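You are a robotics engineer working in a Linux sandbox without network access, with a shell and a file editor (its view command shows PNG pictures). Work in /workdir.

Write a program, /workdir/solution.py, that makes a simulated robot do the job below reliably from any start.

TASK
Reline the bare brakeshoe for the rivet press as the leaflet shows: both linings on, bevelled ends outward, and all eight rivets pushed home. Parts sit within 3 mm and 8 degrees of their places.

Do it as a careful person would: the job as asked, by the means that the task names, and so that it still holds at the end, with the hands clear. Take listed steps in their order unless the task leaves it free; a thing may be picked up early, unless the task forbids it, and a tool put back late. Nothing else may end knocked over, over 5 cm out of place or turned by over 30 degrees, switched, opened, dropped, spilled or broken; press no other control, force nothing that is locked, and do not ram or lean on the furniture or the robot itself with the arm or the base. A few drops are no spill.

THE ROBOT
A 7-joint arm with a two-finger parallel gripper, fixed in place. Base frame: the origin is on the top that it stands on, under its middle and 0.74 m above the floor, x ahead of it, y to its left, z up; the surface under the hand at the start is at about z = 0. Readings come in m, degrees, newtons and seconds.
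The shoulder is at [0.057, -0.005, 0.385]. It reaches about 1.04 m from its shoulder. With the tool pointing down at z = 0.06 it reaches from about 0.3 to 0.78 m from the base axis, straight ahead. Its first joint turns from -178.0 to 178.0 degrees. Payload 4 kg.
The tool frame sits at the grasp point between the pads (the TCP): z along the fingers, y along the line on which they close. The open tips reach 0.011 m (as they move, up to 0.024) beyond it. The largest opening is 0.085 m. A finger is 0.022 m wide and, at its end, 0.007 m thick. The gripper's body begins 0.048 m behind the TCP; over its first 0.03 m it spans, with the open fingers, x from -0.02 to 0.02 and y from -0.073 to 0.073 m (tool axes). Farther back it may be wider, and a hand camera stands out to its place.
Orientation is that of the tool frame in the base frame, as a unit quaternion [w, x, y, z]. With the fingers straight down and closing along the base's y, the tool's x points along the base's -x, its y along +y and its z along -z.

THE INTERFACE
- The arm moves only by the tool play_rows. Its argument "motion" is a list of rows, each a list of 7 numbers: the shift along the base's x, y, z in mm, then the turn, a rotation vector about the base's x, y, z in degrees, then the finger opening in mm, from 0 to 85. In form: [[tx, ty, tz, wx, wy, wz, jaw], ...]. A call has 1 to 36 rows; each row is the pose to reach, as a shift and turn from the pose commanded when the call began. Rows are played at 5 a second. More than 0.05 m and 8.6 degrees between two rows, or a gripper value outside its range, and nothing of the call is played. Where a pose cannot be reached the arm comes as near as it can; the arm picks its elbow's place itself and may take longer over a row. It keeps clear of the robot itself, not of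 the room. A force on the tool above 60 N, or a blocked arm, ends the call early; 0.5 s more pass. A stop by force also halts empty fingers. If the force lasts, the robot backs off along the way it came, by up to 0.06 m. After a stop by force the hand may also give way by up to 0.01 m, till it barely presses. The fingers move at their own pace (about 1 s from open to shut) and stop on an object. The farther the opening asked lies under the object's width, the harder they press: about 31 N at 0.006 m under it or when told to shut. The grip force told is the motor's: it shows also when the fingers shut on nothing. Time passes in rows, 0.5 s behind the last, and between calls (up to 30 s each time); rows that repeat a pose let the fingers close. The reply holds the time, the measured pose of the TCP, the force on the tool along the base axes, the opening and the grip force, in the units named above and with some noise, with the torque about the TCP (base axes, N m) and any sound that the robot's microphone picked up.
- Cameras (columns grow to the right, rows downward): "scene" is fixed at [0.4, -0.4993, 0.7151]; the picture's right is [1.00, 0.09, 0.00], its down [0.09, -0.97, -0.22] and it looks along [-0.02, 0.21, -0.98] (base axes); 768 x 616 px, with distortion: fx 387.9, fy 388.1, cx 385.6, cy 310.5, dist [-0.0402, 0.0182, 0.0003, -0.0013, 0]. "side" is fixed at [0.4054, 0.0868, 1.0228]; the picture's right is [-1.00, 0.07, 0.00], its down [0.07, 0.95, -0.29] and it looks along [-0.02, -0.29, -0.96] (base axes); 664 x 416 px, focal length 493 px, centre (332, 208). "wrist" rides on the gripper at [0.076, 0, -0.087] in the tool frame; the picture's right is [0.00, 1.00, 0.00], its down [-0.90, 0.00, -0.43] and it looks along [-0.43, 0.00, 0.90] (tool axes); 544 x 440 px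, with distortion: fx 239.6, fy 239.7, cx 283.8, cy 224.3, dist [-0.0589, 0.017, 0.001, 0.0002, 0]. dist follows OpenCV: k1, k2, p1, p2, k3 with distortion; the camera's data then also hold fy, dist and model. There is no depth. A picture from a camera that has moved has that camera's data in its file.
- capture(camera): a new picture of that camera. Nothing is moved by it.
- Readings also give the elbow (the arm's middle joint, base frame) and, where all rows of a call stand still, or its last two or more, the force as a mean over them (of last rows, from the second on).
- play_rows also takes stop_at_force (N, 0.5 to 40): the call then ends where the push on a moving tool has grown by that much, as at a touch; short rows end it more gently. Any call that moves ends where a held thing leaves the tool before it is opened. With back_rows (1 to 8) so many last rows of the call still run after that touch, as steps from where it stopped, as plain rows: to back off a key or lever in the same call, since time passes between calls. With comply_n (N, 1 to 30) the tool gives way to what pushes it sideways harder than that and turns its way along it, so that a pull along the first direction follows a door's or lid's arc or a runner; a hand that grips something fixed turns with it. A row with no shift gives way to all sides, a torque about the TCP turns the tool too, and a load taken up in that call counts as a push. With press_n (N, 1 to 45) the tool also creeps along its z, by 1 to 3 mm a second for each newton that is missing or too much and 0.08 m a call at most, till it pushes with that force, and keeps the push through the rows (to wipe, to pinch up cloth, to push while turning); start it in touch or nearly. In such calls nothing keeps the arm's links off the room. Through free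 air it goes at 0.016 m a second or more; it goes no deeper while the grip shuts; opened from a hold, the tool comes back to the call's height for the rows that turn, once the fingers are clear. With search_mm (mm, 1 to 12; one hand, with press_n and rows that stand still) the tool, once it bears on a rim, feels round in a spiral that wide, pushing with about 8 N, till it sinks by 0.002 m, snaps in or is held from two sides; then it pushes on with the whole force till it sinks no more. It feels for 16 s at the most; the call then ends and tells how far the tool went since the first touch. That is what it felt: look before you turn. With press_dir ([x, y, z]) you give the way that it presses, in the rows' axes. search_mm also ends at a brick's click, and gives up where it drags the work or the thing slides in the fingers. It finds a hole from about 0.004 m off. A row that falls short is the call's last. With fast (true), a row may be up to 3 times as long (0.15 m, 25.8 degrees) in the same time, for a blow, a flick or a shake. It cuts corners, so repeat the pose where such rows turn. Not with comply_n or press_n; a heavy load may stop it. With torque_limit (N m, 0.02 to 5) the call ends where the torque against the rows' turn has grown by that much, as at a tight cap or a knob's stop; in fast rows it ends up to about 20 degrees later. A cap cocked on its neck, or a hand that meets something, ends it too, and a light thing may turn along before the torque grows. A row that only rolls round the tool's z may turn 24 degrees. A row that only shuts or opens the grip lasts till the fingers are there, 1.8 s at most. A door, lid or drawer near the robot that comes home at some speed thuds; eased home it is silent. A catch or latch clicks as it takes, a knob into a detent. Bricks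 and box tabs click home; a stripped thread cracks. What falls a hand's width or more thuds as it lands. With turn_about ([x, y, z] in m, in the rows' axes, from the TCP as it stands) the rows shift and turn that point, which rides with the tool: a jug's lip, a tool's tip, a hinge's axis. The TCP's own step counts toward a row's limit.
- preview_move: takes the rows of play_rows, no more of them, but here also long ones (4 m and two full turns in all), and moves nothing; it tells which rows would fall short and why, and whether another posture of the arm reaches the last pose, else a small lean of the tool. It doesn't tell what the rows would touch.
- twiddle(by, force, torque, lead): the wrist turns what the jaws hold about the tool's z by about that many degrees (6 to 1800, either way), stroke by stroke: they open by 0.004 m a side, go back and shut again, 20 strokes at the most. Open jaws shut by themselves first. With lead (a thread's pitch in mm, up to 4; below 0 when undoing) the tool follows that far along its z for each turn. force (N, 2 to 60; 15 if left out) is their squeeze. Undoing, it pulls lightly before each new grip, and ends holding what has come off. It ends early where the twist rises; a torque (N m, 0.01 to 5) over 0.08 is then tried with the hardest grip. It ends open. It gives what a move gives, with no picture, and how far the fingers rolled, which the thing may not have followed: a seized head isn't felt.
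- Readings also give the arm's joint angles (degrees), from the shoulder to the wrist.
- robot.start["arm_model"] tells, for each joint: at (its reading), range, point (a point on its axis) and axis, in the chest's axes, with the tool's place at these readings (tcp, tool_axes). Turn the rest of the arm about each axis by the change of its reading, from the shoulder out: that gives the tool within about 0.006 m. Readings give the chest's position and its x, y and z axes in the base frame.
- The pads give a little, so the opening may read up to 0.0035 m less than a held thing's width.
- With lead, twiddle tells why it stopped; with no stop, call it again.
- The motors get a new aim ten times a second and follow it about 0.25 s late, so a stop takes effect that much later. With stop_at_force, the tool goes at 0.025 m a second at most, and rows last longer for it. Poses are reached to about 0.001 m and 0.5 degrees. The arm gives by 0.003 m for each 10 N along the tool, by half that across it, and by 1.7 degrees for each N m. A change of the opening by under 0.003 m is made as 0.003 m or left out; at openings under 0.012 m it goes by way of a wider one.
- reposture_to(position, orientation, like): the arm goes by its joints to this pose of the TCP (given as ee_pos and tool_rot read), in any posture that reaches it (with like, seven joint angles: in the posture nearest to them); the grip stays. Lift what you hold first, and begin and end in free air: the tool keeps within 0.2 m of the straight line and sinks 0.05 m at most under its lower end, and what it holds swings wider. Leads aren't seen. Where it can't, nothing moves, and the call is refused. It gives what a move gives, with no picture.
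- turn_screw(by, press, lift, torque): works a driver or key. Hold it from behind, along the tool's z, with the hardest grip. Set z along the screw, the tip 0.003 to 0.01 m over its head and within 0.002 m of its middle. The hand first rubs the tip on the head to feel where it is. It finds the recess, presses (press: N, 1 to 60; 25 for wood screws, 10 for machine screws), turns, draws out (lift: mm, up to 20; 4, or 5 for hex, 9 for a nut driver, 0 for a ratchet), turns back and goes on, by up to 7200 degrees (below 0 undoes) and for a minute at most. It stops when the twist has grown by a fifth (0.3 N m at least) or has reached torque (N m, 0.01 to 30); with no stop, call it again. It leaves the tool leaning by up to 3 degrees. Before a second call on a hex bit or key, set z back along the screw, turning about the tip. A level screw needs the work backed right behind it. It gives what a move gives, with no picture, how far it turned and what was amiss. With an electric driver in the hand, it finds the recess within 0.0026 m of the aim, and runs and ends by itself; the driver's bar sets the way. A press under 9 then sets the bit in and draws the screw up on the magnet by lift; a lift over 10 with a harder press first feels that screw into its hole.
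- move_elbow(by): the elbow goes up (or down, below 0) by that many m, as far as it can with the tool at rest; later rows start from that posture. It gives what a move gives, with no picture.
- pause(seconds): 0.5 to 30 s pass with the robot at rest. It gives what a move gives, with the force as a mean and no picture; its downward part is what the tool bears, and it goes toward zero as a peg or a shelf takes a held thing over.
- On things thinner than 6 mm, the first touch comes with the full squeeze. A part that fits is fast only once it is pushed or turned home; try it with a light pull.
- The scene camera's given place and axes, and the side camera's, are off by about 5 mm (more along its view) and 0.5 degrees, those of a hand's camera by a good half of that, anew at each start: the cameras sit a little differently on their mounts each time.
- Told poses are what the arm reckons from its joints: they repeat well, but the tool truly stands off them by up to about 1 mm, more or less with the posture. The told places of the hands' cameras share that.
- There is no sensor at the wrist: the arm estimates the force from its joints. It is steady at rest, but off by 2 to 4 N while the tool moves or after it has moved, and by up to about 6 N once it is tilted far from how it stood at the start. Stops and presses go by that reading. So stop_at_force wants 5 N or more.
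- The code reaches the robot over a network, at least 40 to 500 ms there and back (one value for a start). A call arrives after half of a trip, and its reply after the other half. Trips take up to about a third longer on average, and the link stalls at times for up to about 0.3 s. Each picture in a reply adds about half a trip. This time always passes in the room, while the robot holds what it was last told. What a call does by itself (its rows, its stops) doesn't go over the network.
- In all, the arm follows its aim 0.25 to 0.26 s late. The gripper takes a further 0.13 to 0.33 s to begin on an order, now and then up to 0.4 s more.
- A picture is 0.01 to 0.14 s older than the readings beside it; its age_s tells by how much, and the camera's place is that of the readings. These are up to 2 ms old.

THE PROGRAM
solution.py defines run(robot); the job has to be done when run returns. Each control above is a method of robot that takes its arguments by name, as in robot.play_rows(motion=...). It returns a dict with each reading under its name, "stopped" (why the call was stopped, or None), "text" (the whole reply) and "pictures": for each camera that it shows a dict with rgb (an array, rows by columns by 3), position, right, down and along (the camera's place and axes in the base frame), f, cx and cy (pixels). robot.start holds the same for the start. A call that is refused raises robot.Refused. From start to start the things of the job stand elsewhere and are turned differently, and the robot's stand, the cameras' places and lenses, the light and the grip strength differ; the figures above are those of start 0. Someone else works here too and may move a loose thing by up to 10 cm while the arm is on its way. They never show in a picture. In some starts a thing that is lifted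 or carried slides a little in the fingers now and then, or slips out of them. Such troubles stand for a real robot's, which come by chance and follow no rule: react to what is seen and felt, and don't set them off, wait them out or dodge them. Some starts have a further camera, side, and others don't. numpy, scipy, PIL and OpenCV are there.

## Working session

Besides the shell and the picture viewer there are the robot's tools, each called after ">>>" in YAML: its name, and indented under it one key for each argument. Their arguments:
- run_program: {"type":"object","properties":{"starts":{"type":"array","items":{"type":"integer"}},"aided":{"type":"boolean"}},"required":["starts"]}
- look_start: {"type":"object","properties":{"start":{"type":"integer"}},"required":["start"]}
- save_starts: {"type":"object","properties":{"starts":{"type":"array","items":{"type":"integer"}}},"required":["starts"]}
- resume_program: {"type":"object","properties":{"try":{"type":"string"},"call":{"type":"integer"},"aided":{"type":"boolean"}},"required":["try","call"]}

Start 0 reads:
t: 0.0
ee_pos: [0.4386, -0.3202, 0.3768]
tool_rot: [0.0, 0.0, 1.0, -0.001]
force: [0.0, 0.0, 0.0]
moment: [0.0, 0.0, 0.0]
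finger_gap: 0.0853
gripper_force: 0.0
joint angles: [-31.4, 27.0, 14.5, 77.1, -6.6, 76.7, -134.1]
elbow: [0.2211, -0.105, 0.7589]
chest position: [-0.0001, -0.0001, 0.3848]
chest axes: [[1.0, 0.0, 0.0], [0.0, 1.0, 0.0], [0.0, 0.0, 1.0]]
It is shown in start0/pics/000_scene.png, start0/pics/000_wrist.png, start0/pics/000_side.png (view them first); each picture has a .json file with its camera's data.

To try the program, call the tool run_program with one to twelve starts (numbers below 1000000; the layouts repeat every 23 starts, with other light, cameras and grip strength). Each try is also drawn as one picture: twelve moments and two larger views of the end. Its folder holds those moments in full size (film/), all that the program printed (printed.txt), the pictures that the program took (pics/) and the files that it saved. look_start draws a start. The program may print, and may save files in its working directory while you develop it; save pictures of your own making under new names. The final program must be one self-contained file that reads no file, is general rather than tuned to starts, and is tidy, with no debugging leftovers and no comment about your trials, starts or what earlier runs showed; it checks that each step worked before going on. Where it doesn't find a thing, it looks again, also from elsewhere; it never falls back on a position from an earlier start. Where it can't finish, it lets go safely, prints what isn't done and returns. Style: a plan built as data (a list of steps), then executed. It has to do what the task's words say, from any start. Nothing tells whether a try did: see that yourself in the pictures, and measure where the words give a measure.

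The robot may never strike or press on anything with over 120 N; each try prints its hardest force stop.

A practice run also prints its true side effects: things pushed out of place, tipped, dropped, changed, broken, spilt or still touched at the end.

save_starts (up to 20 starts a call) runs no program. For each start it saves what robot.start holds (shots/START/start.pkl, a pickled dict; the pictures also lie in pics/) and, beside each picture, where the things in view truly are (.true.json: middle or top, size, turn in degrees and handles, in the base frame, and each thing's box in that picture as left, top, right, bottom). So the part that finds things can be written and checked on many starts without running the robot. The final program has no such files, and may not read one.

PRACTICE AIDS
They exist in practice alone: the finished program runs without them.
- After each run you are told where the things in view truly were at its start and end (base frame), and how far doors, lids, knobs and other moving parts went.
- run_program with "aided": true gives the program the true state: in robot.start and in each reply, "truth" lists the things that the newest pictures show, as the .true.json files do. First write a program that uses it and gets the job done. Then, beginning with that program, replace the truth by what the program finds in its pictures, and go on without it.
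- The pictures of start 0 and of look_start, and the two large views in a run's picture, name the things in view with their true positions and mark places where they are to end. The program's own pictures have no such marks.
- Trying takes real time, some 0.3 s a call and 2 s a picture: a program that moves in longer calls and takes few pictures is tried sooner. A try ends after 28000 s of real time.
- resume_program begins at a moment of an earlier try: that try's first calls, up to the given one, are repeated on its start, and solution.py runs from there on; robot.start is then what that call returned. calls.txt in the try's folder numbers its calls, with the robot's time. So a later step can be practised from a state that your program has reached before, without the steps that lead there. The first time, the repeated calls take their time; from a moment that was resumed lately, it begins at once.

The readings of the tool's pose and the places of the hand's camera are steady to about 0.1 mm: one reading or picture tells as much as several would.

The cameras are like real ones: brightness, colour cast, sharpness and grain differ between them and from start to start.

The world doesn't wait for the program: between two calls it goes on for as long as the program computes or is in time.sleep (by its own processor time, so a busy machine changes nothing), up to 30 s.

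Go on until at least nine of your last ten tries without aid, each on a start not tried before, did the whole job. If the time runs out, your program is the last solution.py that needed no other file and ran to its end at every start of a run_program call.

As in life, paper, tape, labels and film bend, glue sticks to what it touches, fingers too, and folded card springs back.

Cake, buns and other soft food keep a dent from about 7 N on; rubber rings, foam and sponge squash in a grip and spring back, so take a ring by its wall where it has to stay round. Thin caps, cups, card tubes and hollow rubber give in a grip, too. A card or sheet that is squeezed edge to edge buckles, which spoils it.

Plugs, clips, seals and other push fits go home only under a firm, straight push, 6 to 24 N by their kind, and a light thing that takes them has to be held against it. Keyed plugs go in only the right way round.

```bash
cd /workdir; ls -laR . | head -50; cat start0/pics/*.json; nproc; free -g; python3 -V
```

```text
.:
total 16
drwxr-xr-x  4 agent agent 4096 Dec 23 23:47 .
drwxr-xr-x 22 root  root  4096 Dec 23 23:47 ..
drwxr-xr-x  2 agent agent 4096 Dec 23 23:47 pics
drwxr-xr-x  3 agent agent 4096 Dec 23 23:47 start0

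./pics:
total 8
drwxr-xr-x 2 agent agent 4096 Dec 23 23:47 .
drwxr-xr-x 4 agent agent 4096 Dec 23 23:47 ..

./start0:
total 12
drwxr-xr-x 3 agent agent 4096 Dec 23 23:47 .
drwxr-xr-x 4 agent agent 4096 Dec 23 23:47 ..
drwxr-xr-x 2 agent agent 4096 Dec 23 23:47 pics

./start0/pics:
total 1288
drwxr-xr-x 2 agent agent   4096 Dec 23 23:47 .
drwxr-xr-x 3 agent agent   4096 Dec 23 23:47 ..
-rw-r--r-- 1 agent agent    272 Jan  1  1970 000_scene.json
-rw-r--r-- 1 agent agent 607239 Jan  1  1970 000_scene.png
-rw-r--r-- 1 agent agent    198 Jan  1  1970 000_side.json
-rw-r--r-- 1 agent agent 366736 Jan  1  1970 000_side.png
-rw-r--r-- 1 agent agent    273 Jan  1  1970 000_wrist.json
-rw-r--r-- 1 agent agent 318078 Jan  1  1970 000_wrist.png
{"position": [0.4, -0.4993, 0.7151], "right": [0.9957, 0.0931, 0.0], "down": [0.0909, -0.9724, -0.2151], "along": [-0.02, 0.2141, -0.9766], "f": 387.9, "cx": 385.6, "cy": 310.5, "fy": 388.1, "dist": [-0.0402, 0.0182, 0.0003, -0.0013, 0], "model": "radial", "age_s": 0.037}{"position": [0.4054, 0.0868, 1.0228], "right": [-0.9973, 0.0735, 0.0], "down": [0.0704, 0.9547, -0.2891], "along": [-0.0213, -0.2883, -0.9573], "f": 493.3, "cx": 332.0, "cy": 208.0, "age_s": 0.051}{"position": [0.363, -0.3199, 0.4635], "right": [-0.0018, 1.0, -0.0016], "down": [0.9026, 0.0022, 0.4306], "along": [0.4306, -0.0007, -0.9026], "f": 239.6, "cx": 283.8, "cy": 224.3, "fy": 239.7, "dist": [-0.0589, 0.017, 0.001, 0.0002, 0], "model": "radial", "age_s": 0.038}2
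               total        used        free      shared  buff/cache   available
Mem:               3           0           3           0           0           3
Swap:              0           0           0
Python 3.13.15
```

View /workdir/start0/pics/000_scene.png

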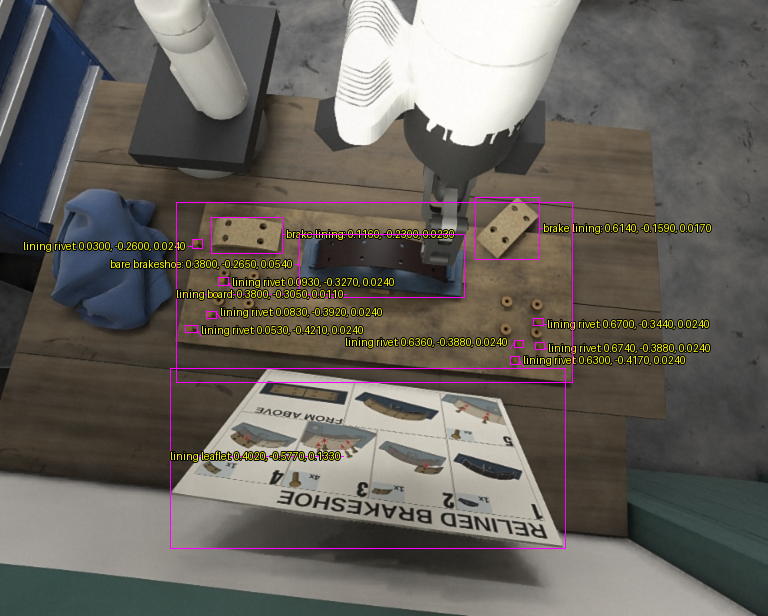

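View /workdir/start0/pics/000_wrist.png

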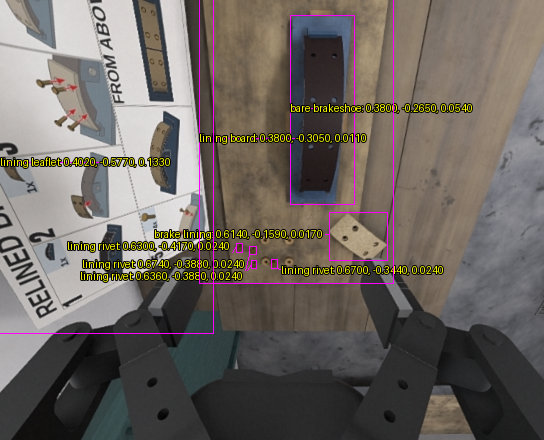

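View /workdir/start0/pics/000_side.png

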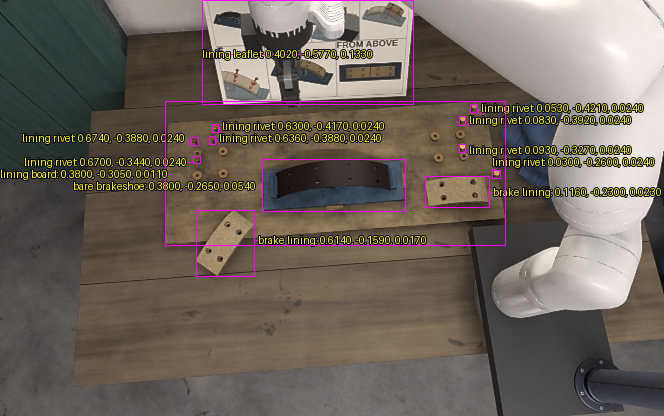

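>>> save_starts:
  starts: [0,1,2,3,4,5,6,7,8,9,10,11]

```text
shots/0: start.pkl, pics/000_scene.true.json, pics/000_wrist.true.json, pics/000_side.true.json
shots/1: start.pkl, pics/000_scene.true.json, pics/000_wrist.true.json, pics/000_side.true.json
shots/2: start.pkl, pics/000_scene.true.json, pics/000_wrist.true.json, pics/000_side.true.json
shots/3: start.pkl, pics/000_scene.true.json, pics/000_wrist.true.json, pics/000_side.true.json
shots/4: start.pkl, pics/000_scene.true.json, pics/000_wrist.true.json, pics/000_side.true.json
shots/5: start.pkl, pics/000_scene.true.json, pics/000_wrist.true.json, pics/000_side.true.json
shots/6: start.pkl, pics/000_scene.true.json, pics/000_wrist.true.json, pics/000_side.true.json
shots/7: start.pkl, pics/000_scene.true.json, pics/000_wrist.true.json, pics/000_side.true.json
shots/8: start.pkl, pics/000_scene.true.json, pics/000_wrist.true.json, pics/000_side.true.json
shots/9: start.pkl, pics/000_scene.true.json, pics/000_wrist.true.json, pics/000_side.true.json
shots/10: start.pkl, pics/000_scene.true.json, pics/000_wrist.true.json, pics/000_side.true.json
shots/11: start.pkl, pics/000_scene.true.json, pics/000_wrist.true.json, pics/000_side.true.json
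```

>>> save_starts:
  starts: [12,13,14,15,16,17,18,19,20,21,22]

```text
shots/12: start.pkl, pics/000_scene.true.json, pics/000_wrist.true.json, pics/000_side.true.json
shots/13: start.pkl, pics/000_scene.true.json, pics/000_wrist.true.json, pics/000_side.true.json
shots/14: start.pkl, pics/000_scene.true.json, pics/000_wrist.true.json, pics/000_side.true.json
shots/15: start.pkl, pics/000_scene.true.json, pics/000_wrist.true.json, pics/000_side.true.json
shots/16: start.pkl, pics/000_scene.true.json, pics/000_wrist.true.json, pics/000_side.true.json
shots/17: start.pkl, pics/000_scene.true.json, pics/000_wrist.true.json, pics/000_side.true.json
shots/18: start.pkl, pics/000_scene.true.json, pics/000_wrist.true.json, pics/000_side.true.json
shots/19: start.pkl, pics/000_scene.true.json, pics/000_wrist.true.json, pics/000_side.true.json
shots/20: start.pkl, pics/000_scene.true.json, pics/000_wrist.true.json, pics/000_side.true.json
shots/21: start.pkl, pics/000_scene.true.json, pics/000_wrist.true.json, pics/000_side.true.json
shots/22: start.pkl, pics/000_scene.true.json, pics/000_wrist.true.json, pics/000_side.true.json
```

```bash
cd /workdir; ls shots/0 shots/0/pics; cat shots/0/pics/000_scene.true.json; echo; python3 -c "
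import pickle
s=pickle.load(open('shots/0/start.pkl','rb'))
for k,v in s.items():
    if k!='pictures': print(k,':',v)
for k,v in s['pictures'].items(): print(k,{a:b for a,b in v.items() if a!='rgb'})
"
```

```text
shots/0:
pics
start.pkl

shots/0/pics:
000_scene.json
000_scene.png
000_scene.true.json
000_side.json
000_side.png
000_side.true.json
000_wrist.json
000_wrist.png
000_wrist.true.json
{"time_s": 0.0, "things": [{"name": "brake lining", "centre": [0.614, -0.159, 0.017], "size": [0.131, 0.056, 0.021], "yaw": -129.0, "tilt": 6, "foot_top_z": [0.0, 0.034], "box": [475, 197, 539, 259]}, {"name": "lining rivet", "centre": [0.674, -0.388, 0.024], "size": [0.012, 0.012, 0.023], "yaw": 78.0, "tilt": 0, "foot_top_z": [0.012, 0.035], "box": [535, 342, 544, 349]}, {"name": "lining rivet", "centre": [0.67, -0.344, 0.024], "size": [0.012, 0.012, 0.023], "yaw": 144.0, "tilt": 0, "foot_top_z": [0.012, 0.035], "box": [533, 318, 543, 325]}, {"name": "lining rivet", "centre": [0.636, -0.388, 0.024], "size": [0.012, 0.012, 0.023], "yaw": 35.0, "tilt": 0, "foot_top_z": [0.012, 0.035], "box": [514, 340, 523, 347]}, {"name": "lining rivet", "centre": [0.63, -0.417, 0.024], "size": [0.012, 0.012, 0.023], "yaw": -113.0, "tilt": 0, "foot_top_z": [0.012, 0.035], "box": [510, 356, 519, 364]}, {"name": "brake lining", "centre": [0.116, -0.23, 0.023], "size": [0.131, 0.056, 0.021], "yaw": 180.0, "tilt": 0, "foot_top_z": [0.012, 0.033], "box": [211, 217, 282, 253]}, {"name": "lining rivet", "centre": [0.083, -0.392, 0.024], "size": [0.012, 0.012, 0.023], "yaw": -156.0, "tilt": 0, "foot_top_z": [0.012, 0.035], "box": [206, 311, 216, 318]}, {"name": "lining rivet", "centre": [0.053, -0.421, 0.024], "size": [0.012, 0.012, 0.023], "yaw": -154.0, "tilt": 0, "foot_top_z": [0.012, 0.035], "box": [185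, 325, 197, 332]}, {"name": "lining rivet", "centre": [0.03, -0.26, 0.024], "size": [0.012, 0.012, 0.023], "yaw": -104.0, "tilt": 0, "foot_top_z": [0.012, 0.035], "box": [192, 239, 202, 248]}, {"name": "lining rivet", "centre": [0.093, -0.327, 0.024], "size": [0.012, 0.012, 0.023], "yaw": 99.0, "tilt": 0, "foot_top_z": [0.012, 0.035], "box": [218, 277, 228, 285]}, {"name": "bare brakeshoe", "centre": [0.38, -0.265, 0.054], "size": [0.3, 0.09, 0.083], "yaw": 180.0, "tilt": 0, "foot_top_z": [0.012, 0.095], "box": [299, 234, 464, 297]}, {"name": "lining board", "centre": [0.38, -0.305, 0.011], "size": [0.72, 0.28, 0.021], "yaw": 180.0, "tilt": 0, "foot_top_z": [0.0, 0.021], "box": [176, 202, 572, 382]}, {"name": "lining leaflet", "centre": [0.402, -0.577, 0.133], "size": [0.42, 0.193, 0.265], "yaw": 179.0, "tilt": 0, "foot_top_z": [0.0, 0.265], "box": [170, 368, 565, 548]}]}
stopped : None
text : t: 0.0
ee_pos: [0.4386, -0.3202, 0.3768]
tool_rot: [0.0, 0.0, 1.0, -0.001]
force: [0.0, 0.0, 0.0]
moment: [0.0, 0.0, 0.0]
finger_gap: 0.0853
gripper_force: 0.0
joint angles: [-31.4, 27.0, 14.5, 77.1, -6.6, 76.7, -134.1]
elbow: [0.2211, -0.105, 0.7589]
chest position: [-0.0001, -0.0001, 0.3848]
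chest axes: [[1.0, 0.0, 0.0], [0.0, 1.0, 0.0], [0.0, 0.0, 1.0]]
t : 0.0
ee_pos : [0.4386, -0.3202, 0.3768]
tool_rot : [0.0, 0.0, 1.0, -0.001]
force : [0.0, 0.0, 0.0]
moment : [0.0, 0.0, 0.0]
finger_gap : 0.0853
gripper_force : 0.0
joint angles : [-31.4, 27.0, 14.5, 77.1, -6.6, 76.7, -134.1]
elbow : [0.2211, -0.105, 0.7589]
chest position : [-0.0001, -0.0001, 0.3848]
chest axes : [[1.0, 0.0, 0.0], [0.0, 1.0, 0.0], [0.0, 0.0, 1.0]]
arm_model : {'at': [-31.36, 26.96, 14.52, 77.13, -6.63, 76.69, -134.09], 'range': [[-175.0, 175.0], [-126.0, 126.0], [-175.0, 175.0], [2.0, 145.0], [-175.0, 175.0], [-117.0, 117.0], [-175.0, 175.0]], 'point': [[0.06, 0.0, -0.1283], [0.0572, -0.0046, 0.0], [0.1353, -0.0597, 0.1876], [0.2212, -0.1048, 0.3744], [0.3668, -0.2459, 0.3259], [0.4387, -0.3199, 0.3016], [0.4388, -0.32, 0.1341]], 'axis': [[0.0, 0.0, 1.0], [0.5204, 0.8539, 0.0], [-0.3871, 0.2359, -0.8914], [0.6946, 0.7104, -0.1136], [-0.6774, 0.699, 0.2292], [0.7179, 0.6961, -0.0013], [0.0002, 0.0017, 1.0]], 'slides': [False, False, False, False, False, False, False], 'tcp': [0.4387, -0.3202, -0.0079], 'tool_axes': [[-1.0, -0.0006, 0.0002], [-0.0006, 1.0, -0.0017], [-0.0002, -0.0017, -1.0]]}
scene {'position': array([ 0.4   , -0.4993,  0.7151]), 'right': array([0.9957, 0.0931, 0.    ]), 'down': array([ 0.0909, -0.9724, -0.2151]), 'along': array([-0.02  ,  0.2141, -0.9766]), 'f': 387.9, 'cx': 385.6, 'cy': 310.5, 'fy': 388.1, 'dist': array([-0.0402,  0.0182,  0.0003, -0.0013,  0.    ]), 'model': 'radial', 'age_s': 0.037}
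wrist {'position': array([ 0.363 , -0.3199,  0.4635]), 'right': array([-0.0018,  1.    , -0.0016]), 'down': array([0.9026, 0.0022, 0.4306]), 'along': array([ 4.306e-01, -7.000e-04, -9.026e-01]), 'f': 239.6, 'cx': 283.8, 'cy': 224.3, 'fy': 239.7, 'dist': array([-0.0589,  0.017 ,  0.001 ,  0.0002,  0.    ]), 'model': 'radial', 'age_s': 0.038}
side {'position': array([0.4054, 0.0868, 1.0228]), 'right': array([-0.9973,  0.0735,  0.    ]), 'down': array([ 0.0704,  0.9547, -0.2891]), 'along': array([-0.0213, -0.2883, -0.9573]), 'f': 493.3, 'cx': 332.0, 'cy': 208.0, 'age_s': 0.051}
```

```bash
cd /workdir; mkdir -p dev view; cat > dev/dump.py <<'E'
import pickle,json,numpy as np,glob
for i in range(23):
    s=pickle.load(open(f'shots/{i}/start.pkl','rb'))
    print('==',i,s['ee_pos'],s['tool_rot'],s['joint angles'],s['chest position'],[(k,np.round(v['position'],2).tolist(),v['rgb'].shape[:2],v['f']) for k,v in s['pictures'].items()])
    th={}
    for f in glob.glob(f'shots/{i}/pics/*.true.json'):
        for t in json.load(open(f))['things']: th[(t['name'],tuple(t['centre']))]=t
    r=[]
    for k in sorted(th):
        t=th[k]
        if 'rivet' in t['name']: r.append((*t['centre'],t['tilt']))
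        else: print('  ',t['name'],t['centre'],t['size'],t['yaw'],t['tilt'],t['foot_top_z'])
    print('   ',len(r),r)
E
python3 dev/dump.py
```

```text
== 0 [0.4386, -0.3202, 0.3768] [0.0, 0.0, 1.0, -0.001] [-31.4, 27.0, 14.5, 77.1, -6.6, 76.7, -134.1] [-0.0001, -0.0001, 0.3848] [('scene', [0.4, -0.5, 0.72], (616, 768), 387.9), ('wrist', [0.36, -0.32, 0.46], (440, 544), 239.6), ('side', [0.41, 0.09, 1.02], (416, 664), 493.3)]
   bare brakeshoe [0.38, -0.265, 0.054] [0.3, 0.09, 0.083] 180.0 0 [0.012, 0.095]
   brake lining [0.116, -0.23, 0.023] [0.131, 0.056, 0.021] 180.0 0 [0.012, 0.033]
   brake lining [0.614, -0.159, 0.017] [0.131, 0.056, 0.021] -129.0 6 [0.0, 0.034]
   lining board [0.38, -0.305, 0.011] [0.72, 0.28, 0.021] 180.0 0 [0.0, 0.021]
   lining leaflet [0.402, -0.577, 0.133] [0.42, 0.193, 0.265] 179.0 0 [0.0, 0.265]
    8 [(0.03, -0.26, 0.024, 0), (0.053, -0.421, 0.024, 0), (0.083, -0.392, 0.024, 0), (0.093, -0.327, 0.024, 0), (0.63, -0.417, 0.024, 0), (0.636, -0.388, 0.024, 0), (0.67, -0.344, 0.024, 0), (0.674, -0.388, 0.024, 0)]
== 1 [0.5752, -0.0173, 0.2945] [0.0, 0.0, 1.0, 0.0] [-35.8, 53.3, -72.7, 80.3, 50.6, 82.3, 144.1] [-0.0001, -0.0001, 0.3848] [('scene', [0.05, 0.49, 0.55], (616, 768), 339.8), ('wrist', [0.5, -0.02, 0.38], (440, 544), 239.6), ('side', [0.52, 0.98, 0.33], (416, 664), 571.5)]
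   bare brakeshoe [0.456, 0.081, 0.054] [0.3, 0.09, 0.083] -135.0 0 [0.012, 0.095]
   brake lining [0.218, -0.089, 0.023] [0.131, 0.056, 0.021] -125.0 0 [0.012, 0.033]
   brake lining [0.614, 0.339, 0.02] [0.131, 0.056, 0.021] -15.0 9 [0.0, 0.041]
   lining board [0.484, 0.053, 0.011] [0.72, 0.28, 0.021] -135.0 0 [0.0, 0.021]
   lining leaflet [0.756, -0.049, 0.133] [0.42, 0.193, 0.265] -136.0 0 [0.0, 0.265]
    8 [(0.303, -0.118, 0.024, 0), (0.351, -0.225, 0.024, 0), (0.384, -0.244, 0.024, 0), (0.399, -0.197, 0.024, 0), (0.708, 0.289, 0.024, 0), (0.74, 0.189, 0.024, 0), (0.77, 0.286, 0.012, 0), (0.771, 0.155, 0.024, 0)]
== 2 [0.3854, 0.3389, 0.3121] [0.0, 0.0, 1.0, 0.0] [40.3, 27.0, -8.6, 89.5, 4.3, 63.8, 130.2] [0.0001, -0.0002, 0.3849] [('scene', [0.22, 0.5, 0.72], (616, 768), 383.5), ('wrist', [0.31, 0.34, 0.4], (440, 544), 239.6), ('side', [-0.22, 1.01, 0.49], (416, 664), 571.5)]
   bare brakeshoe [0.265, 0.28, 0.054] [0.3, 0.09, 0.083] -90.0 0 [0.012, 0.095]
   brake lining [0.185, 0.515, 0.017] [0.131, 0.056, 0.021] 14.0 6 [0.0, 0.034]
   brake lining [0.23, 0.016, 0.023] [0.131, 0.056, 0.021] -90.0 0 [0.012, 0.033]
   lining board [0.305, 0.28, 0.011] [0.72, 0.28, 0.021] -90.0 0 [0.0, 0.021]
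   lining leaflet [0.559, 0.271, 0.133] [0.42, 0.193, 0.265] -90.0 0 [0.0, 0.265]
    8 [(0.295, 0.539, 0.024, 0), (0.309, -0.041, 0.024, 0), (0.313, 0.592, 0.024, 0), (0.337, 0.055, 0.017, 81), (0.395, 0.53, 0.024, 0), (0.402, 0.624, 0.024, 0), (0.404, -0.067, 0.024, 0), (0.409, 0.025, 0.024, 0)]
== 3 [0.4234, 0.338, 0.276] [0.0, 0.001, 1.0, 0.0] [37.2, 32.5, -8.8, 87.4, 5.4, 60.4, 132.6] [0.0001, -0.0, 0.3846] [('scene', [0.22, 0.65, 0.56], (616, 768), 324.8), ('wrist', [0.35, 0.34, 0.36], (440, 544), 239.6), ('side', [-0.25, 0.89, 0.65], (416, 664), 571.5)]
   bare brakeshoe [0.265, 0.28, 0.054] [0.3, 0.09, 0.083] -90.0 0 [0.012, 0.095]
   brake lining [0.23, 0.016, 0.023] [0.131, 0.056, 0.021] -90.0 0 [0.012, 0.033]
   brake lining [0.241, 0.513, 0.023] [0.131, 0.056, 0.021] -104.0 0 [0.012, 0.033]
   lining board [0.305, 0.28, 0.011] [0.72, 0.28, 0.021] -90.0 0 [0.0, 0.021]
   lining leaflet [0.582, 0.293, 0.133] [0.42, 0.193, 0.265] -90.0 0 [0.0, 0.265]
    8 [(0.324, -0.053, 0.024, 0), (0.334, 0.007, 0.024, 0), (0.343, 0.649, 0.012, 0), (0.378, 0.613, 0.024, 0), (0.416, 0.54, 0.024, 0), (0.442, 0.502, 0.024, 0), (0.45, 0.015, 0.012, 0), (0.458, -0.02, 0.005, 81)]
== 4 [0.408, 0.2477, 0.2709] [0.0, 0.0, 1.0, 0.0] [24.8, 25.5, -14.6, 101.6, 7.7, 53.8, 137.4] [-0.0001, 0.0, 0.3847] [('scene', [0.05, 0.65, 0.72], (616, 768), 386.8), ('wrist', [0.33, 0.25, 0.36], (440, 544), 239.6), ('side', [-0.28, 0.83, 0.83], (416, 664), 553.4)]
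   bare brakeshoe [0.265, 0.33, 0.054] [0.3, 0.09, 0.083] -90.0 0 [0.012, 0.095]
   brake lining [0.139, 0.443, 0.017] [0.131, 0.056, 0.021] 51.0 6 [0.0, 0.034]
   brake lining [0.23, 0.066, 0.023] [0.131, 0.056, 0.021] -90.0 0 [0.012, 0.033]
   lining board [0.305, 0.33, 0.011] [0.72, 0.28, 0.021] -90.0 0 [0.0, 0.021]
   lining leaflet [0.576, 0.329, 0.133] [0.42, 0.193, 0.265] -89.0 0 [0.0, 0.265]
    8 [(0.283, 0.635, 0.024, 0), (0.295, 0.675, 0.024, 0), (0.329, 0.107, 0.024, 0), (0.355, 0.661, 0.024, 0), (0.358, -0.039, 0.012, 0), (0.441, 0.098, 0.024, 0), (0.452, 0.005, 0.012, 0), (0.46, 0.673, 0.005, 81)]
== 5 [0.4702, 0.2443, 0.2795] [0.0, 0.0, 1.0, 0.0] [15.2, 32.0, -24.0, 90.6, 14.4, 60.4, 136.8] [0.0001, 0.0002, 0.3848] [('scene', [0.05, 0.65, 0.56], (616, 768), 265.6), ('wrist', [0.39, 0.24, 0.37], (440, 544), 239.6), ('side', [-0.11, 0.44, 1.06], (416, 664), 481.2)]
   bare brakeshoe [0.265, 0.38, 0.054] [0.3, 0.09, 0.083] -90.0 0 [0.012, 0.095]
   brake lining [0.194, 0.7, 0.019] [0.131, 0.056, 0.021] 91.0 4 [0.003, 0.034]
   brake lining [0.23, 0.116, 0.023] [0.131, 0.056, 0.021] -90.0 0 [0.012, 0.033]
   lining board [0.305, 0.38, 0.011] [0.72, 0.28, 0.021] -90.0 0 [0.0, 0.021]
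   lining leaflet [0.57, 0.381, 0.133] [0.42, 0.193, 0.265] -92.0 0 [0.0, 0.265]
    8 [(0.291, 0.644, 0.024, 0), (0.3, 0.069, 0.024, 0), (0.303, 0.1, 0.024, 0), (0.387, 0.615, 0.024, 0), (0.392, 0.036, 0.024, 0), (0.437, 0.633, 0.024, 0), (0.44, 0.603, 0.024, 0), (0.46, 0.058, 0.005, 81)]
== 6 [0.2507, 0.4531, 0.3472] [0.0, 0.0, 1.0, 0.0] [63.9, 27.7, -4.9, 81.3, 2.4, 71.2, 111.0] [0.0001, 0.0, 0.3849] [('scene', [0.05, 0.65, 0.72], (616, 768), 364.1), ('wrist', [0.18, 0.45, 0.43], (440, 544), 239.6), ('side', [0.47, 0.44, 1.07], (416, 664), 543.9)]
   bare brakeshoe [0.265, 0.28, 0.054] [0.3, 0.09, 0.083] -90.0 0 [0.012, 0.095]
   brake lining [0.156, 0.605, 0.017] [0.131, 0.056, 0.021] -89.0 6 [0.0, 0.035]
   brake lining [0.23, 0.016, 0.023] [0.131, 0.056, 0.021] -90.0 0 [0.012, 0.033]
   lining board [0.305, 0.28, 0.011] [0.72, 0.28, 0.021] -90.0 0 [0.0, 0.021]
    8 [(0.273, 0.568, 0.024, 0), (0.306, 0.607, 0.024, 0), (0.328, -0.051, 0.024, 0), (0.364, 0.002, 0.024, 0), (0.367, 0.623, 0.024, 0), (0.4, -0.013, 0.024, 0), (0.423, -0.062, 0.024, 0), (0.453, 0.522, 0.012, 0)]
== 7 [0.2011, 0.5048, 0.2706] [0.001, 0.0, 1.0, 0.0] [68.9, 36.3, -9.0, 81.7, 6.1, 62.5, 101.0] [-0.0001, -0.0, 0.3848] [('scene', [0.4, -0.5, 0.56], (616, 768), 309.0), ('wrist', [0.12, 0.51, 0.36], (440, 544), 239.6), ('side', [0.38, 0.54, 1.05], (416, 664), 492.9)]
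   bare brakeshoe [0.265, 0.28, 0.054] [0.3, 0.09, 0.083] -90.0 0 [0.012, 0.095]
   brake lining [0.219, 0.626, 0.019] [0.131, 0.056, 0.021] -134.0 8 [0.0, 0.038]
   brake lining [0.23, 0.016, 0.023] [0.131, 0.056, 0.021] -90.0 0 [0.012, 0.033]
   lining board [0.305, 0.28, 0.011] [0.72, 0.28, 0.021] -90.0 0 [0.0, 0.021]
    8 [(0.262, -0.079, 0.024, 0), (0.329, -0.094, 0.005, 81), (0.331, 0.535, 0.024, 0), (0.346, 0.601, 0.024, 0), (0.374, -0.065, 0.024, 0), (0.384, 0.59, 0.024, 0), (0.393, 0.038, 0.024, 0), (0.414, 0.546, 0.024, 0)]
== 8 [-0.0032, 0.4596, 0.3487] [0.0, 0.0, 1.0, -0.001] [93.6, 24.1, -6.0, 86.7, 2.6, 69.3, 80.0] [-0.0, 0.0001, 0.3848] [('scene', [0.05, 0.65, 0.72], (616, 768), 347.8), ('wrist', [-0.08, 0.46, 0.44], (440, 544), 239.6), ('side', [-0.06, 0.42, 1.04], (416, 664), 545.9)]
   bare brakeshoe [0.265, 0.33, 0.054] [0.3, 0.09, 0.083] -90.0 0 [0.012, 0.095]
   brake lining [0.213, 0.626, 0.023] [0.131, 0.056, 0.021] 30.0 0 [0.012, 0.033]
   brake lining [0.236, 0.098, 0.023] [0.131, 0.056, 0.021] 93.0 0 [0.012, 0.033]
    8 [(0.305, 0.68, 0.024, 0), (0.319, -0.002, 0.024, 0), (0.351, 0.669, 0.024, 0), (0.363, -0.016, 0.024, 0), (0.387, 0.067, 0.024, 0), (0.401, 0.619, 0.024, 0), (0.443, 0.663, 0.024, 0), (0.454, 0.019, 0.012, 0)]
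== 9 [0.3819, 0.311, 0.3247] [0.0, 0.0, 1.0, 0.0] [37.3, 23.6, -9.4, 92.6, 4.2, 64.2, 132.3] [-0.0001, -0.0, 0.3847] [('scene', [0.22, -0.5, 0.56], (616, 768), 317.3), ('wrist', [0.31, 0.31, 0.41], (440, 544), 239.6), ('side', [-0.3, 0.94, 0.65], (416, 664), 529.7)]
   bare brakeshoe [0.265, 0.33, 0.054] [0.3, 0.09, 0.083] -90.0 0 [0.012, 0.095]
   brake lining [0.157, 0.611, 0.021] [0.131, 0.056, 0.021] -109.0 13 [0.0, 0.043]
   brake lining [0.23, 0.066, 0.023] [0.131, 0.056, 0.021] -90.0 0 [0.012, 0.033]
   lining board [0.305, 0.33, 0.011] [0.72, 0.28, 0.021] -90.0 0 [0.0, 0.021]
   lining leaflet [0.573, 0.353, 0.133] [0.42, 0.193, 0.265] -92.0 0 [0.0, 0.265]
    8 [(0.297, 0.611, 0.024, 0), (0.316, 0.671, 0.024, 0), (0.327, -0.004, 0.024, 0), (0.358, 0.022, 0.024, 0), (0.381, 0.697, 0.012, 0), (0.39, 0.063, 0.024, 0), (0.424, 0.013, 0.024, 0), (0.429, 0.57, 0.024, 0)]
== 10 [0.1622, 0.43, 0.3507] [0.0, 0.0, 1.0, 0.0] [73.1, 21.2, -4.6, 90.8, 1.8, 68.1, 101.9] [-0.0001, 0.0, 0.3848] [('scene', [0.4, 0.65, 0.56], (616, 768), 265.6), ('wrist', [0.09, 0.43, 0.44], (440, 544), 239.6), ('side', [0.48, 0.11, 1.03], (416, 664), 472.5)]
   bare brakeshoe [0.265, 0.33, 0.054] [0.3, 0.09, 0.083] -90.0 0 [0.012, 0.095]
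   brake lining [0.21, 0.06, 0.023] [0.131, 0.056, 0.021] 95.0 0 [0.012, 0.033]
   brake lining [0.235, 0.683, 0.022] [0.131, 0.056, 0.021] -33.0 12 [0.0, 0.044]
   lining board [0.305, 0.33, 0.011] [0.72, 0.28, 0.021] -90.0 0 [0.0, 0.021]
    8 [(0.275, 0.072, 0.024, 0), (0.332, -0.036, 0.012, 0), (0.365, -0.04, 0.012, 0), (0.413, 0.558, 0.024, 0), (0.417, 0.635, 0.024, 0), (0.418, 0.591, 0.024, 0), (0.424, 0.689, 0.024, 0), (0.436, 0.094, 0.024, 0)]
== 11 [0.397, 0.2672, 0.3189] [0.0, 0.0, 1.0, 0.0] [29.0, 22.1, -12.8, 96.5, 5.4, 62.1, 136.5] [-0.0, -0.0001, 0.3848] [('scene', [0.05, -0.5, 0.72], (616, 768), 350.8), ('wrist', [0.32, 0.27, 0.41], (440, 544), 239.6), ('side', [0.4, -0.01, 1.1], (416, 664), 528.1)]
   bare brakeshoe [0.385, 0.011, 0.054] [0.3, 0.09, 0.083] -135.0 0 [0.012, 0.095]
   brake lining [0.173, -0.131, 0.023] [0.131, 0.056, 0.021] -128.0 0 [0.012, 0.033]
   brake lining [0.557, 0.324, 0.017] [0.131, 0.056, 0.021] 104.0 6 [0.0, 0.034]
   lining board [0.414, -0.018, 0.011] [0.72, 0.28, 0.021] -135.0 0 [0.0, 0.021]
    8 [(0.118, -0.244, 0.012, 0), (0.235, -0.28, 0.024, 0), (0.273, -0.339, 0.024, 0), (0.347, -0.271, 0.024, 0), (0.622, 0.165, 0.024, 0), (0.66, 0.171, 0.024, 0), (0.701, 0.063, 0.012, 0), (0.713, 0.161, 0.024, 0)]
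== 12 [0.2157, 0.3664, 0.3281] [0.001, -0.001, 1.0, 0.001] [62.9, 16.9, -5.1, 101.7, 1.7, 61.3, 111.5] [0.0, 0.0002, 0.3846] [('scene', [0.4, 0.5, 0.56], (616, 768), 265.6), ('wrist', [0.14, 0.37, 0.41], (440, 544), 239.6), ('side', [-0.14, 0.97, 0.7], (416, 664), 554.5)]
   bare brakeshoe [0.265, 0.28, 0.054] [0.3, 0.09, 0.083] -90.0 0 [0.012, 0.095]
   brake lining [0.153, 0.561, 0.017] [0.131, 0.056, 0.021] 117.0 6 [0.0, 0.034]
   brake lining [0.23, 0.016, 0.023] [0.131, 0.056, 0.021] -90.0 0 [0.012, 0.033]
   lining board [0.305, 0.28, 0.011] [0.72, 0.28, 0.021] -90.0 0 [0.0, 0.021]
   lining leaflet [0.567, 0.293, 0.133] [0.42, 0.193, 0.265] -90.0 0 [0.0, 0.265]
    8 [(0.272, 0.603, 0.024, 0), (0.331, -0.07, 0.024, 0), (0.334, 0.603, 0.024, 0), (0.335, 0.021, 0.024, 0), (0.357, 0.651, 0.005, 81), (0.379, 0.602, 0.024, 0), (0.404, -0.057, 0.024, 0), (0.405, 0.039, 0.024, 0)]
== 13 [0.457, 0.2195, 0.2914] [0.0, 0.0, 1.0, 0.0] [11.6, 28.5, -25.6, 94.4, 13.7, 60.2, 138.7] [0.0, -0.0, 0.385] [('scene', [0.05, -0.65, 0.72], (616, 768), 391.0), ('wrist', [0.38, 0.22, 0.38], (440, 544), 239.6), ('side', [0.58, -0.15, 1.01], (416, 664), 532.0)]
   bare brakeshoe [0.385, 0.011, 0.054] [0.3, 0.09, 0.083] -135.0 0 [0.012, 0.095]
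   brake lining [0.188, -0.135, 0.023] [0.131, 0.056, 0.021] 51.0 0 [0.012, 0.033]
   brake lining [0.515, 0.273, 0.017] [0.131, 0.056, 0.021] -46.0 6 [0.0, 0.034]
   lining board [0.414, -0.018, 0.011] [0.72, 0.28, 0.021] -135.0 0 [0.0, 0.021]
    8 [(0.189, -0.274, 0.024, 0), (0.216, -0.296, 0.024, 0), (0.255, -0.309, 0.024, 0), (0.334, -0.286, 0.024, 0), (0.63, 0.228, 0.024, 0), (0.652, 0.064, 0.024, 0), (0.658, 0.213, 0.024, 0), (0.676, 0.088, 0.024, 0)]
== 14 [0.2131, 0.4827, 0.3452] [0.001, -0.001, 1.0, 0.001] [72.2, 29.4, 0.0, 78.5, 0.1, 72.0, 107.8] [0.0002, -0.0001, 0.3846] [('scene', [0.4, -0.65, 0.56], (616, 768), 344.3), ('wrist', [0.14, 0.48, 0.43], (440, 544), 239.6), ('side', [-0.26, 0.94, 0.67], (416, 664), 522.1)]
   bare brakeshoe [0.265, 0.33, 0.054] [0.3, 0.09, 0.083] -90.0 0 [0.012, 0.095]
   brake lining [0.144, 0.568, 0.017] [0.131, 0.056, 0.021] 9.0 6 [0.0, 0.034]
   brake lining [0.23, 0.066, 0.023] [0.131, 0.056, 0.021] -90.0 0 [0.012, 0.033]
   lining board [0.305, 0.33, 0.011] [0.72, 0.28, 0.021] -90.0 0 [0.0, 0.021]
    8 [(0.276, 0.676, 0.024, 0), (0.344, 0.677, 0.024, 0), (0.349, 0.006, 0.024, 0), (0.389, 0.635, 0.024, 0), (0.407, 0.017, 0.024, 0), (0.417, 0.093, 0.024, 0), (0.435, 0.649, 0.024, 0), (0.45, 0.07, 0.012, 0)]
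== 15 [0.2124, 0.3972, 0.3334] [0.0, -0.001, 1.0, 0.0] [65.4, 20.0, -4.7, 96.0, 1.8, 64.0, 109.4] [-0.0001, -0.0001, 0.3845] [('scene', [0.4, 0.65, 0.56], (616, 768), 355.1), ('wrist', [0.14, 0.4, 0.42], (440, 544), 239.6), ('side', [0.5, 0.42, 1.02], (416, 664), 526.4)]
   bare brakeshoe [0.265, 0.28, 0.054] [0.3, 0.09, 0.083] -90.0 0 [0.012, 0.095]
   brake lining [0.196, 0.502, 0.018] [0.131, 0.056, 0.021] -167.0 6 [0.0, 0.036]
   brake lining [0.23, 0.016, 0.023] [0.131, 0.056, 0.021] -90.0 0 [0.012, 0.033]
   lining board [0.305, 0.28, 0.011] [0.72, 0.28, 0.021] -90.0 0 [0.0, 0.021]
   lining leaflet [0.58, 0.311, 0.133] [0.42, 0.193, 0.265] -90.0 0 [0.0, 0.265]
    8 [(0.326, 0.536, 0.024, 0), (0.358, -0.041, 0.024, 0), (0.365, -0.076, 0.024, 0), (0.379, 0.033, 0.024, 0), (0.388, 0.515, 0.024, 0), (0.406, 0.556, 0.024, 0), (0.426, -0.013, 0.024, 0), (0.451, 0.575, 0.012, 0)]
== 16 [0.1003, 0.4489, 0.3199] [0.0, 0.0, 1.0, 0.0] [80.3, 24.0, -6.4, 92.6, 2.9, 63.5, 92.6] [-0.0, -0.0001, 0.3847] [('scene', [0.4, 0.65, 0.72], (616, 768), 282.1), ('wrist', [0.02, 0.45, 0.41], (440, 544), 239.6), ('side', [-0.48, 1.03, 0.33], (416, 664), 571.5)]
   bare brakeshoe [0.215, 0.43, 0.054] [0.3, 0.09, 0.083] -90.0 0 [0.012, 0.095]
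   brake lining [0.133, 0.713, 0.017] [0.131, 0.056, 0.021] 162.0 6 [0.0, 0.034]
   brake lining [0.18, 0.166, 0.023] [0.131, 0.056, 0.021] -90.0 0 [0.012, 0.033]
   lining board [0.255, 0.43, 0.011] [0.72, 0.28, 0.021] -90.0 0 [0.0, 0.021]
    8 [(0.231, 0.711, 0.024, 0), (0.233, 0.68, 0.024, 0), (0.269, 0.12, 0.024, 0), (0.306, 0.065, 0.012, 0), (0.307, 0.693, 0.024, 0), (0.33, 0.168, 0.024, 0), (0.377, 0.104, 0.024, 0), (0.4, 0.746, 0.012, 0)]
== 17 [0.4778, 0.1965, 0.2841] [0.001, -0.001, 1.0, 0.0] [1.9, 32.2, -35.7, 93.2, 20.8, 61.2, 136.5] [0.0002, -0.0, 0.3849] [('scene', [0.22, -0.65, 0.56], (616, 768), 342.5), ('wrist', [0.4, 0.2, 0.37], (440, 544), 239.6), ('side', [-0.39, 0.98, 0.43], (416, 664), 567.4)]
   bare brakeshoe [0.265, 0.38, 0.054] [0.3, 0.09, 0.083] -90.0 0 [0.012, 0.095]Traceback (most recent call last):
  File "/workdir/dev/dump.py", line 12, in <module>
    else: print('  ',t['name'],t['centre'],t['size'],t['yaw'],t['tilt'],t['foot_top_z'])
                                           ~^^^^^^^^
KeyError: 'size'
```

```bash
cd /workdir; python3 -c "
from PIL import Image
for c in ['scene','wrist']:
  for j,rng in enumerate([range(0,6),range(6,12)]):
    ims=[Image.open(f'shots/{i}/pics/000_{c}.png') for i in rng]
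    w,h=ims[0].size
    M=Image.new('RGB',(w*3,h*2))
    for k,im in enumerate(ims): M.paste(im,((k%3)*w,(k//3)*h))
    M.save(f'view/m_{c}{j}.png')
im=Image.open('shots/0/pics/000_scene.png').crop((160,360,580,560)).rotate(180).resize((1680,800),Image.LANCZOS); im.save('view/leaf.png')
"
```

```text
(no output)
```

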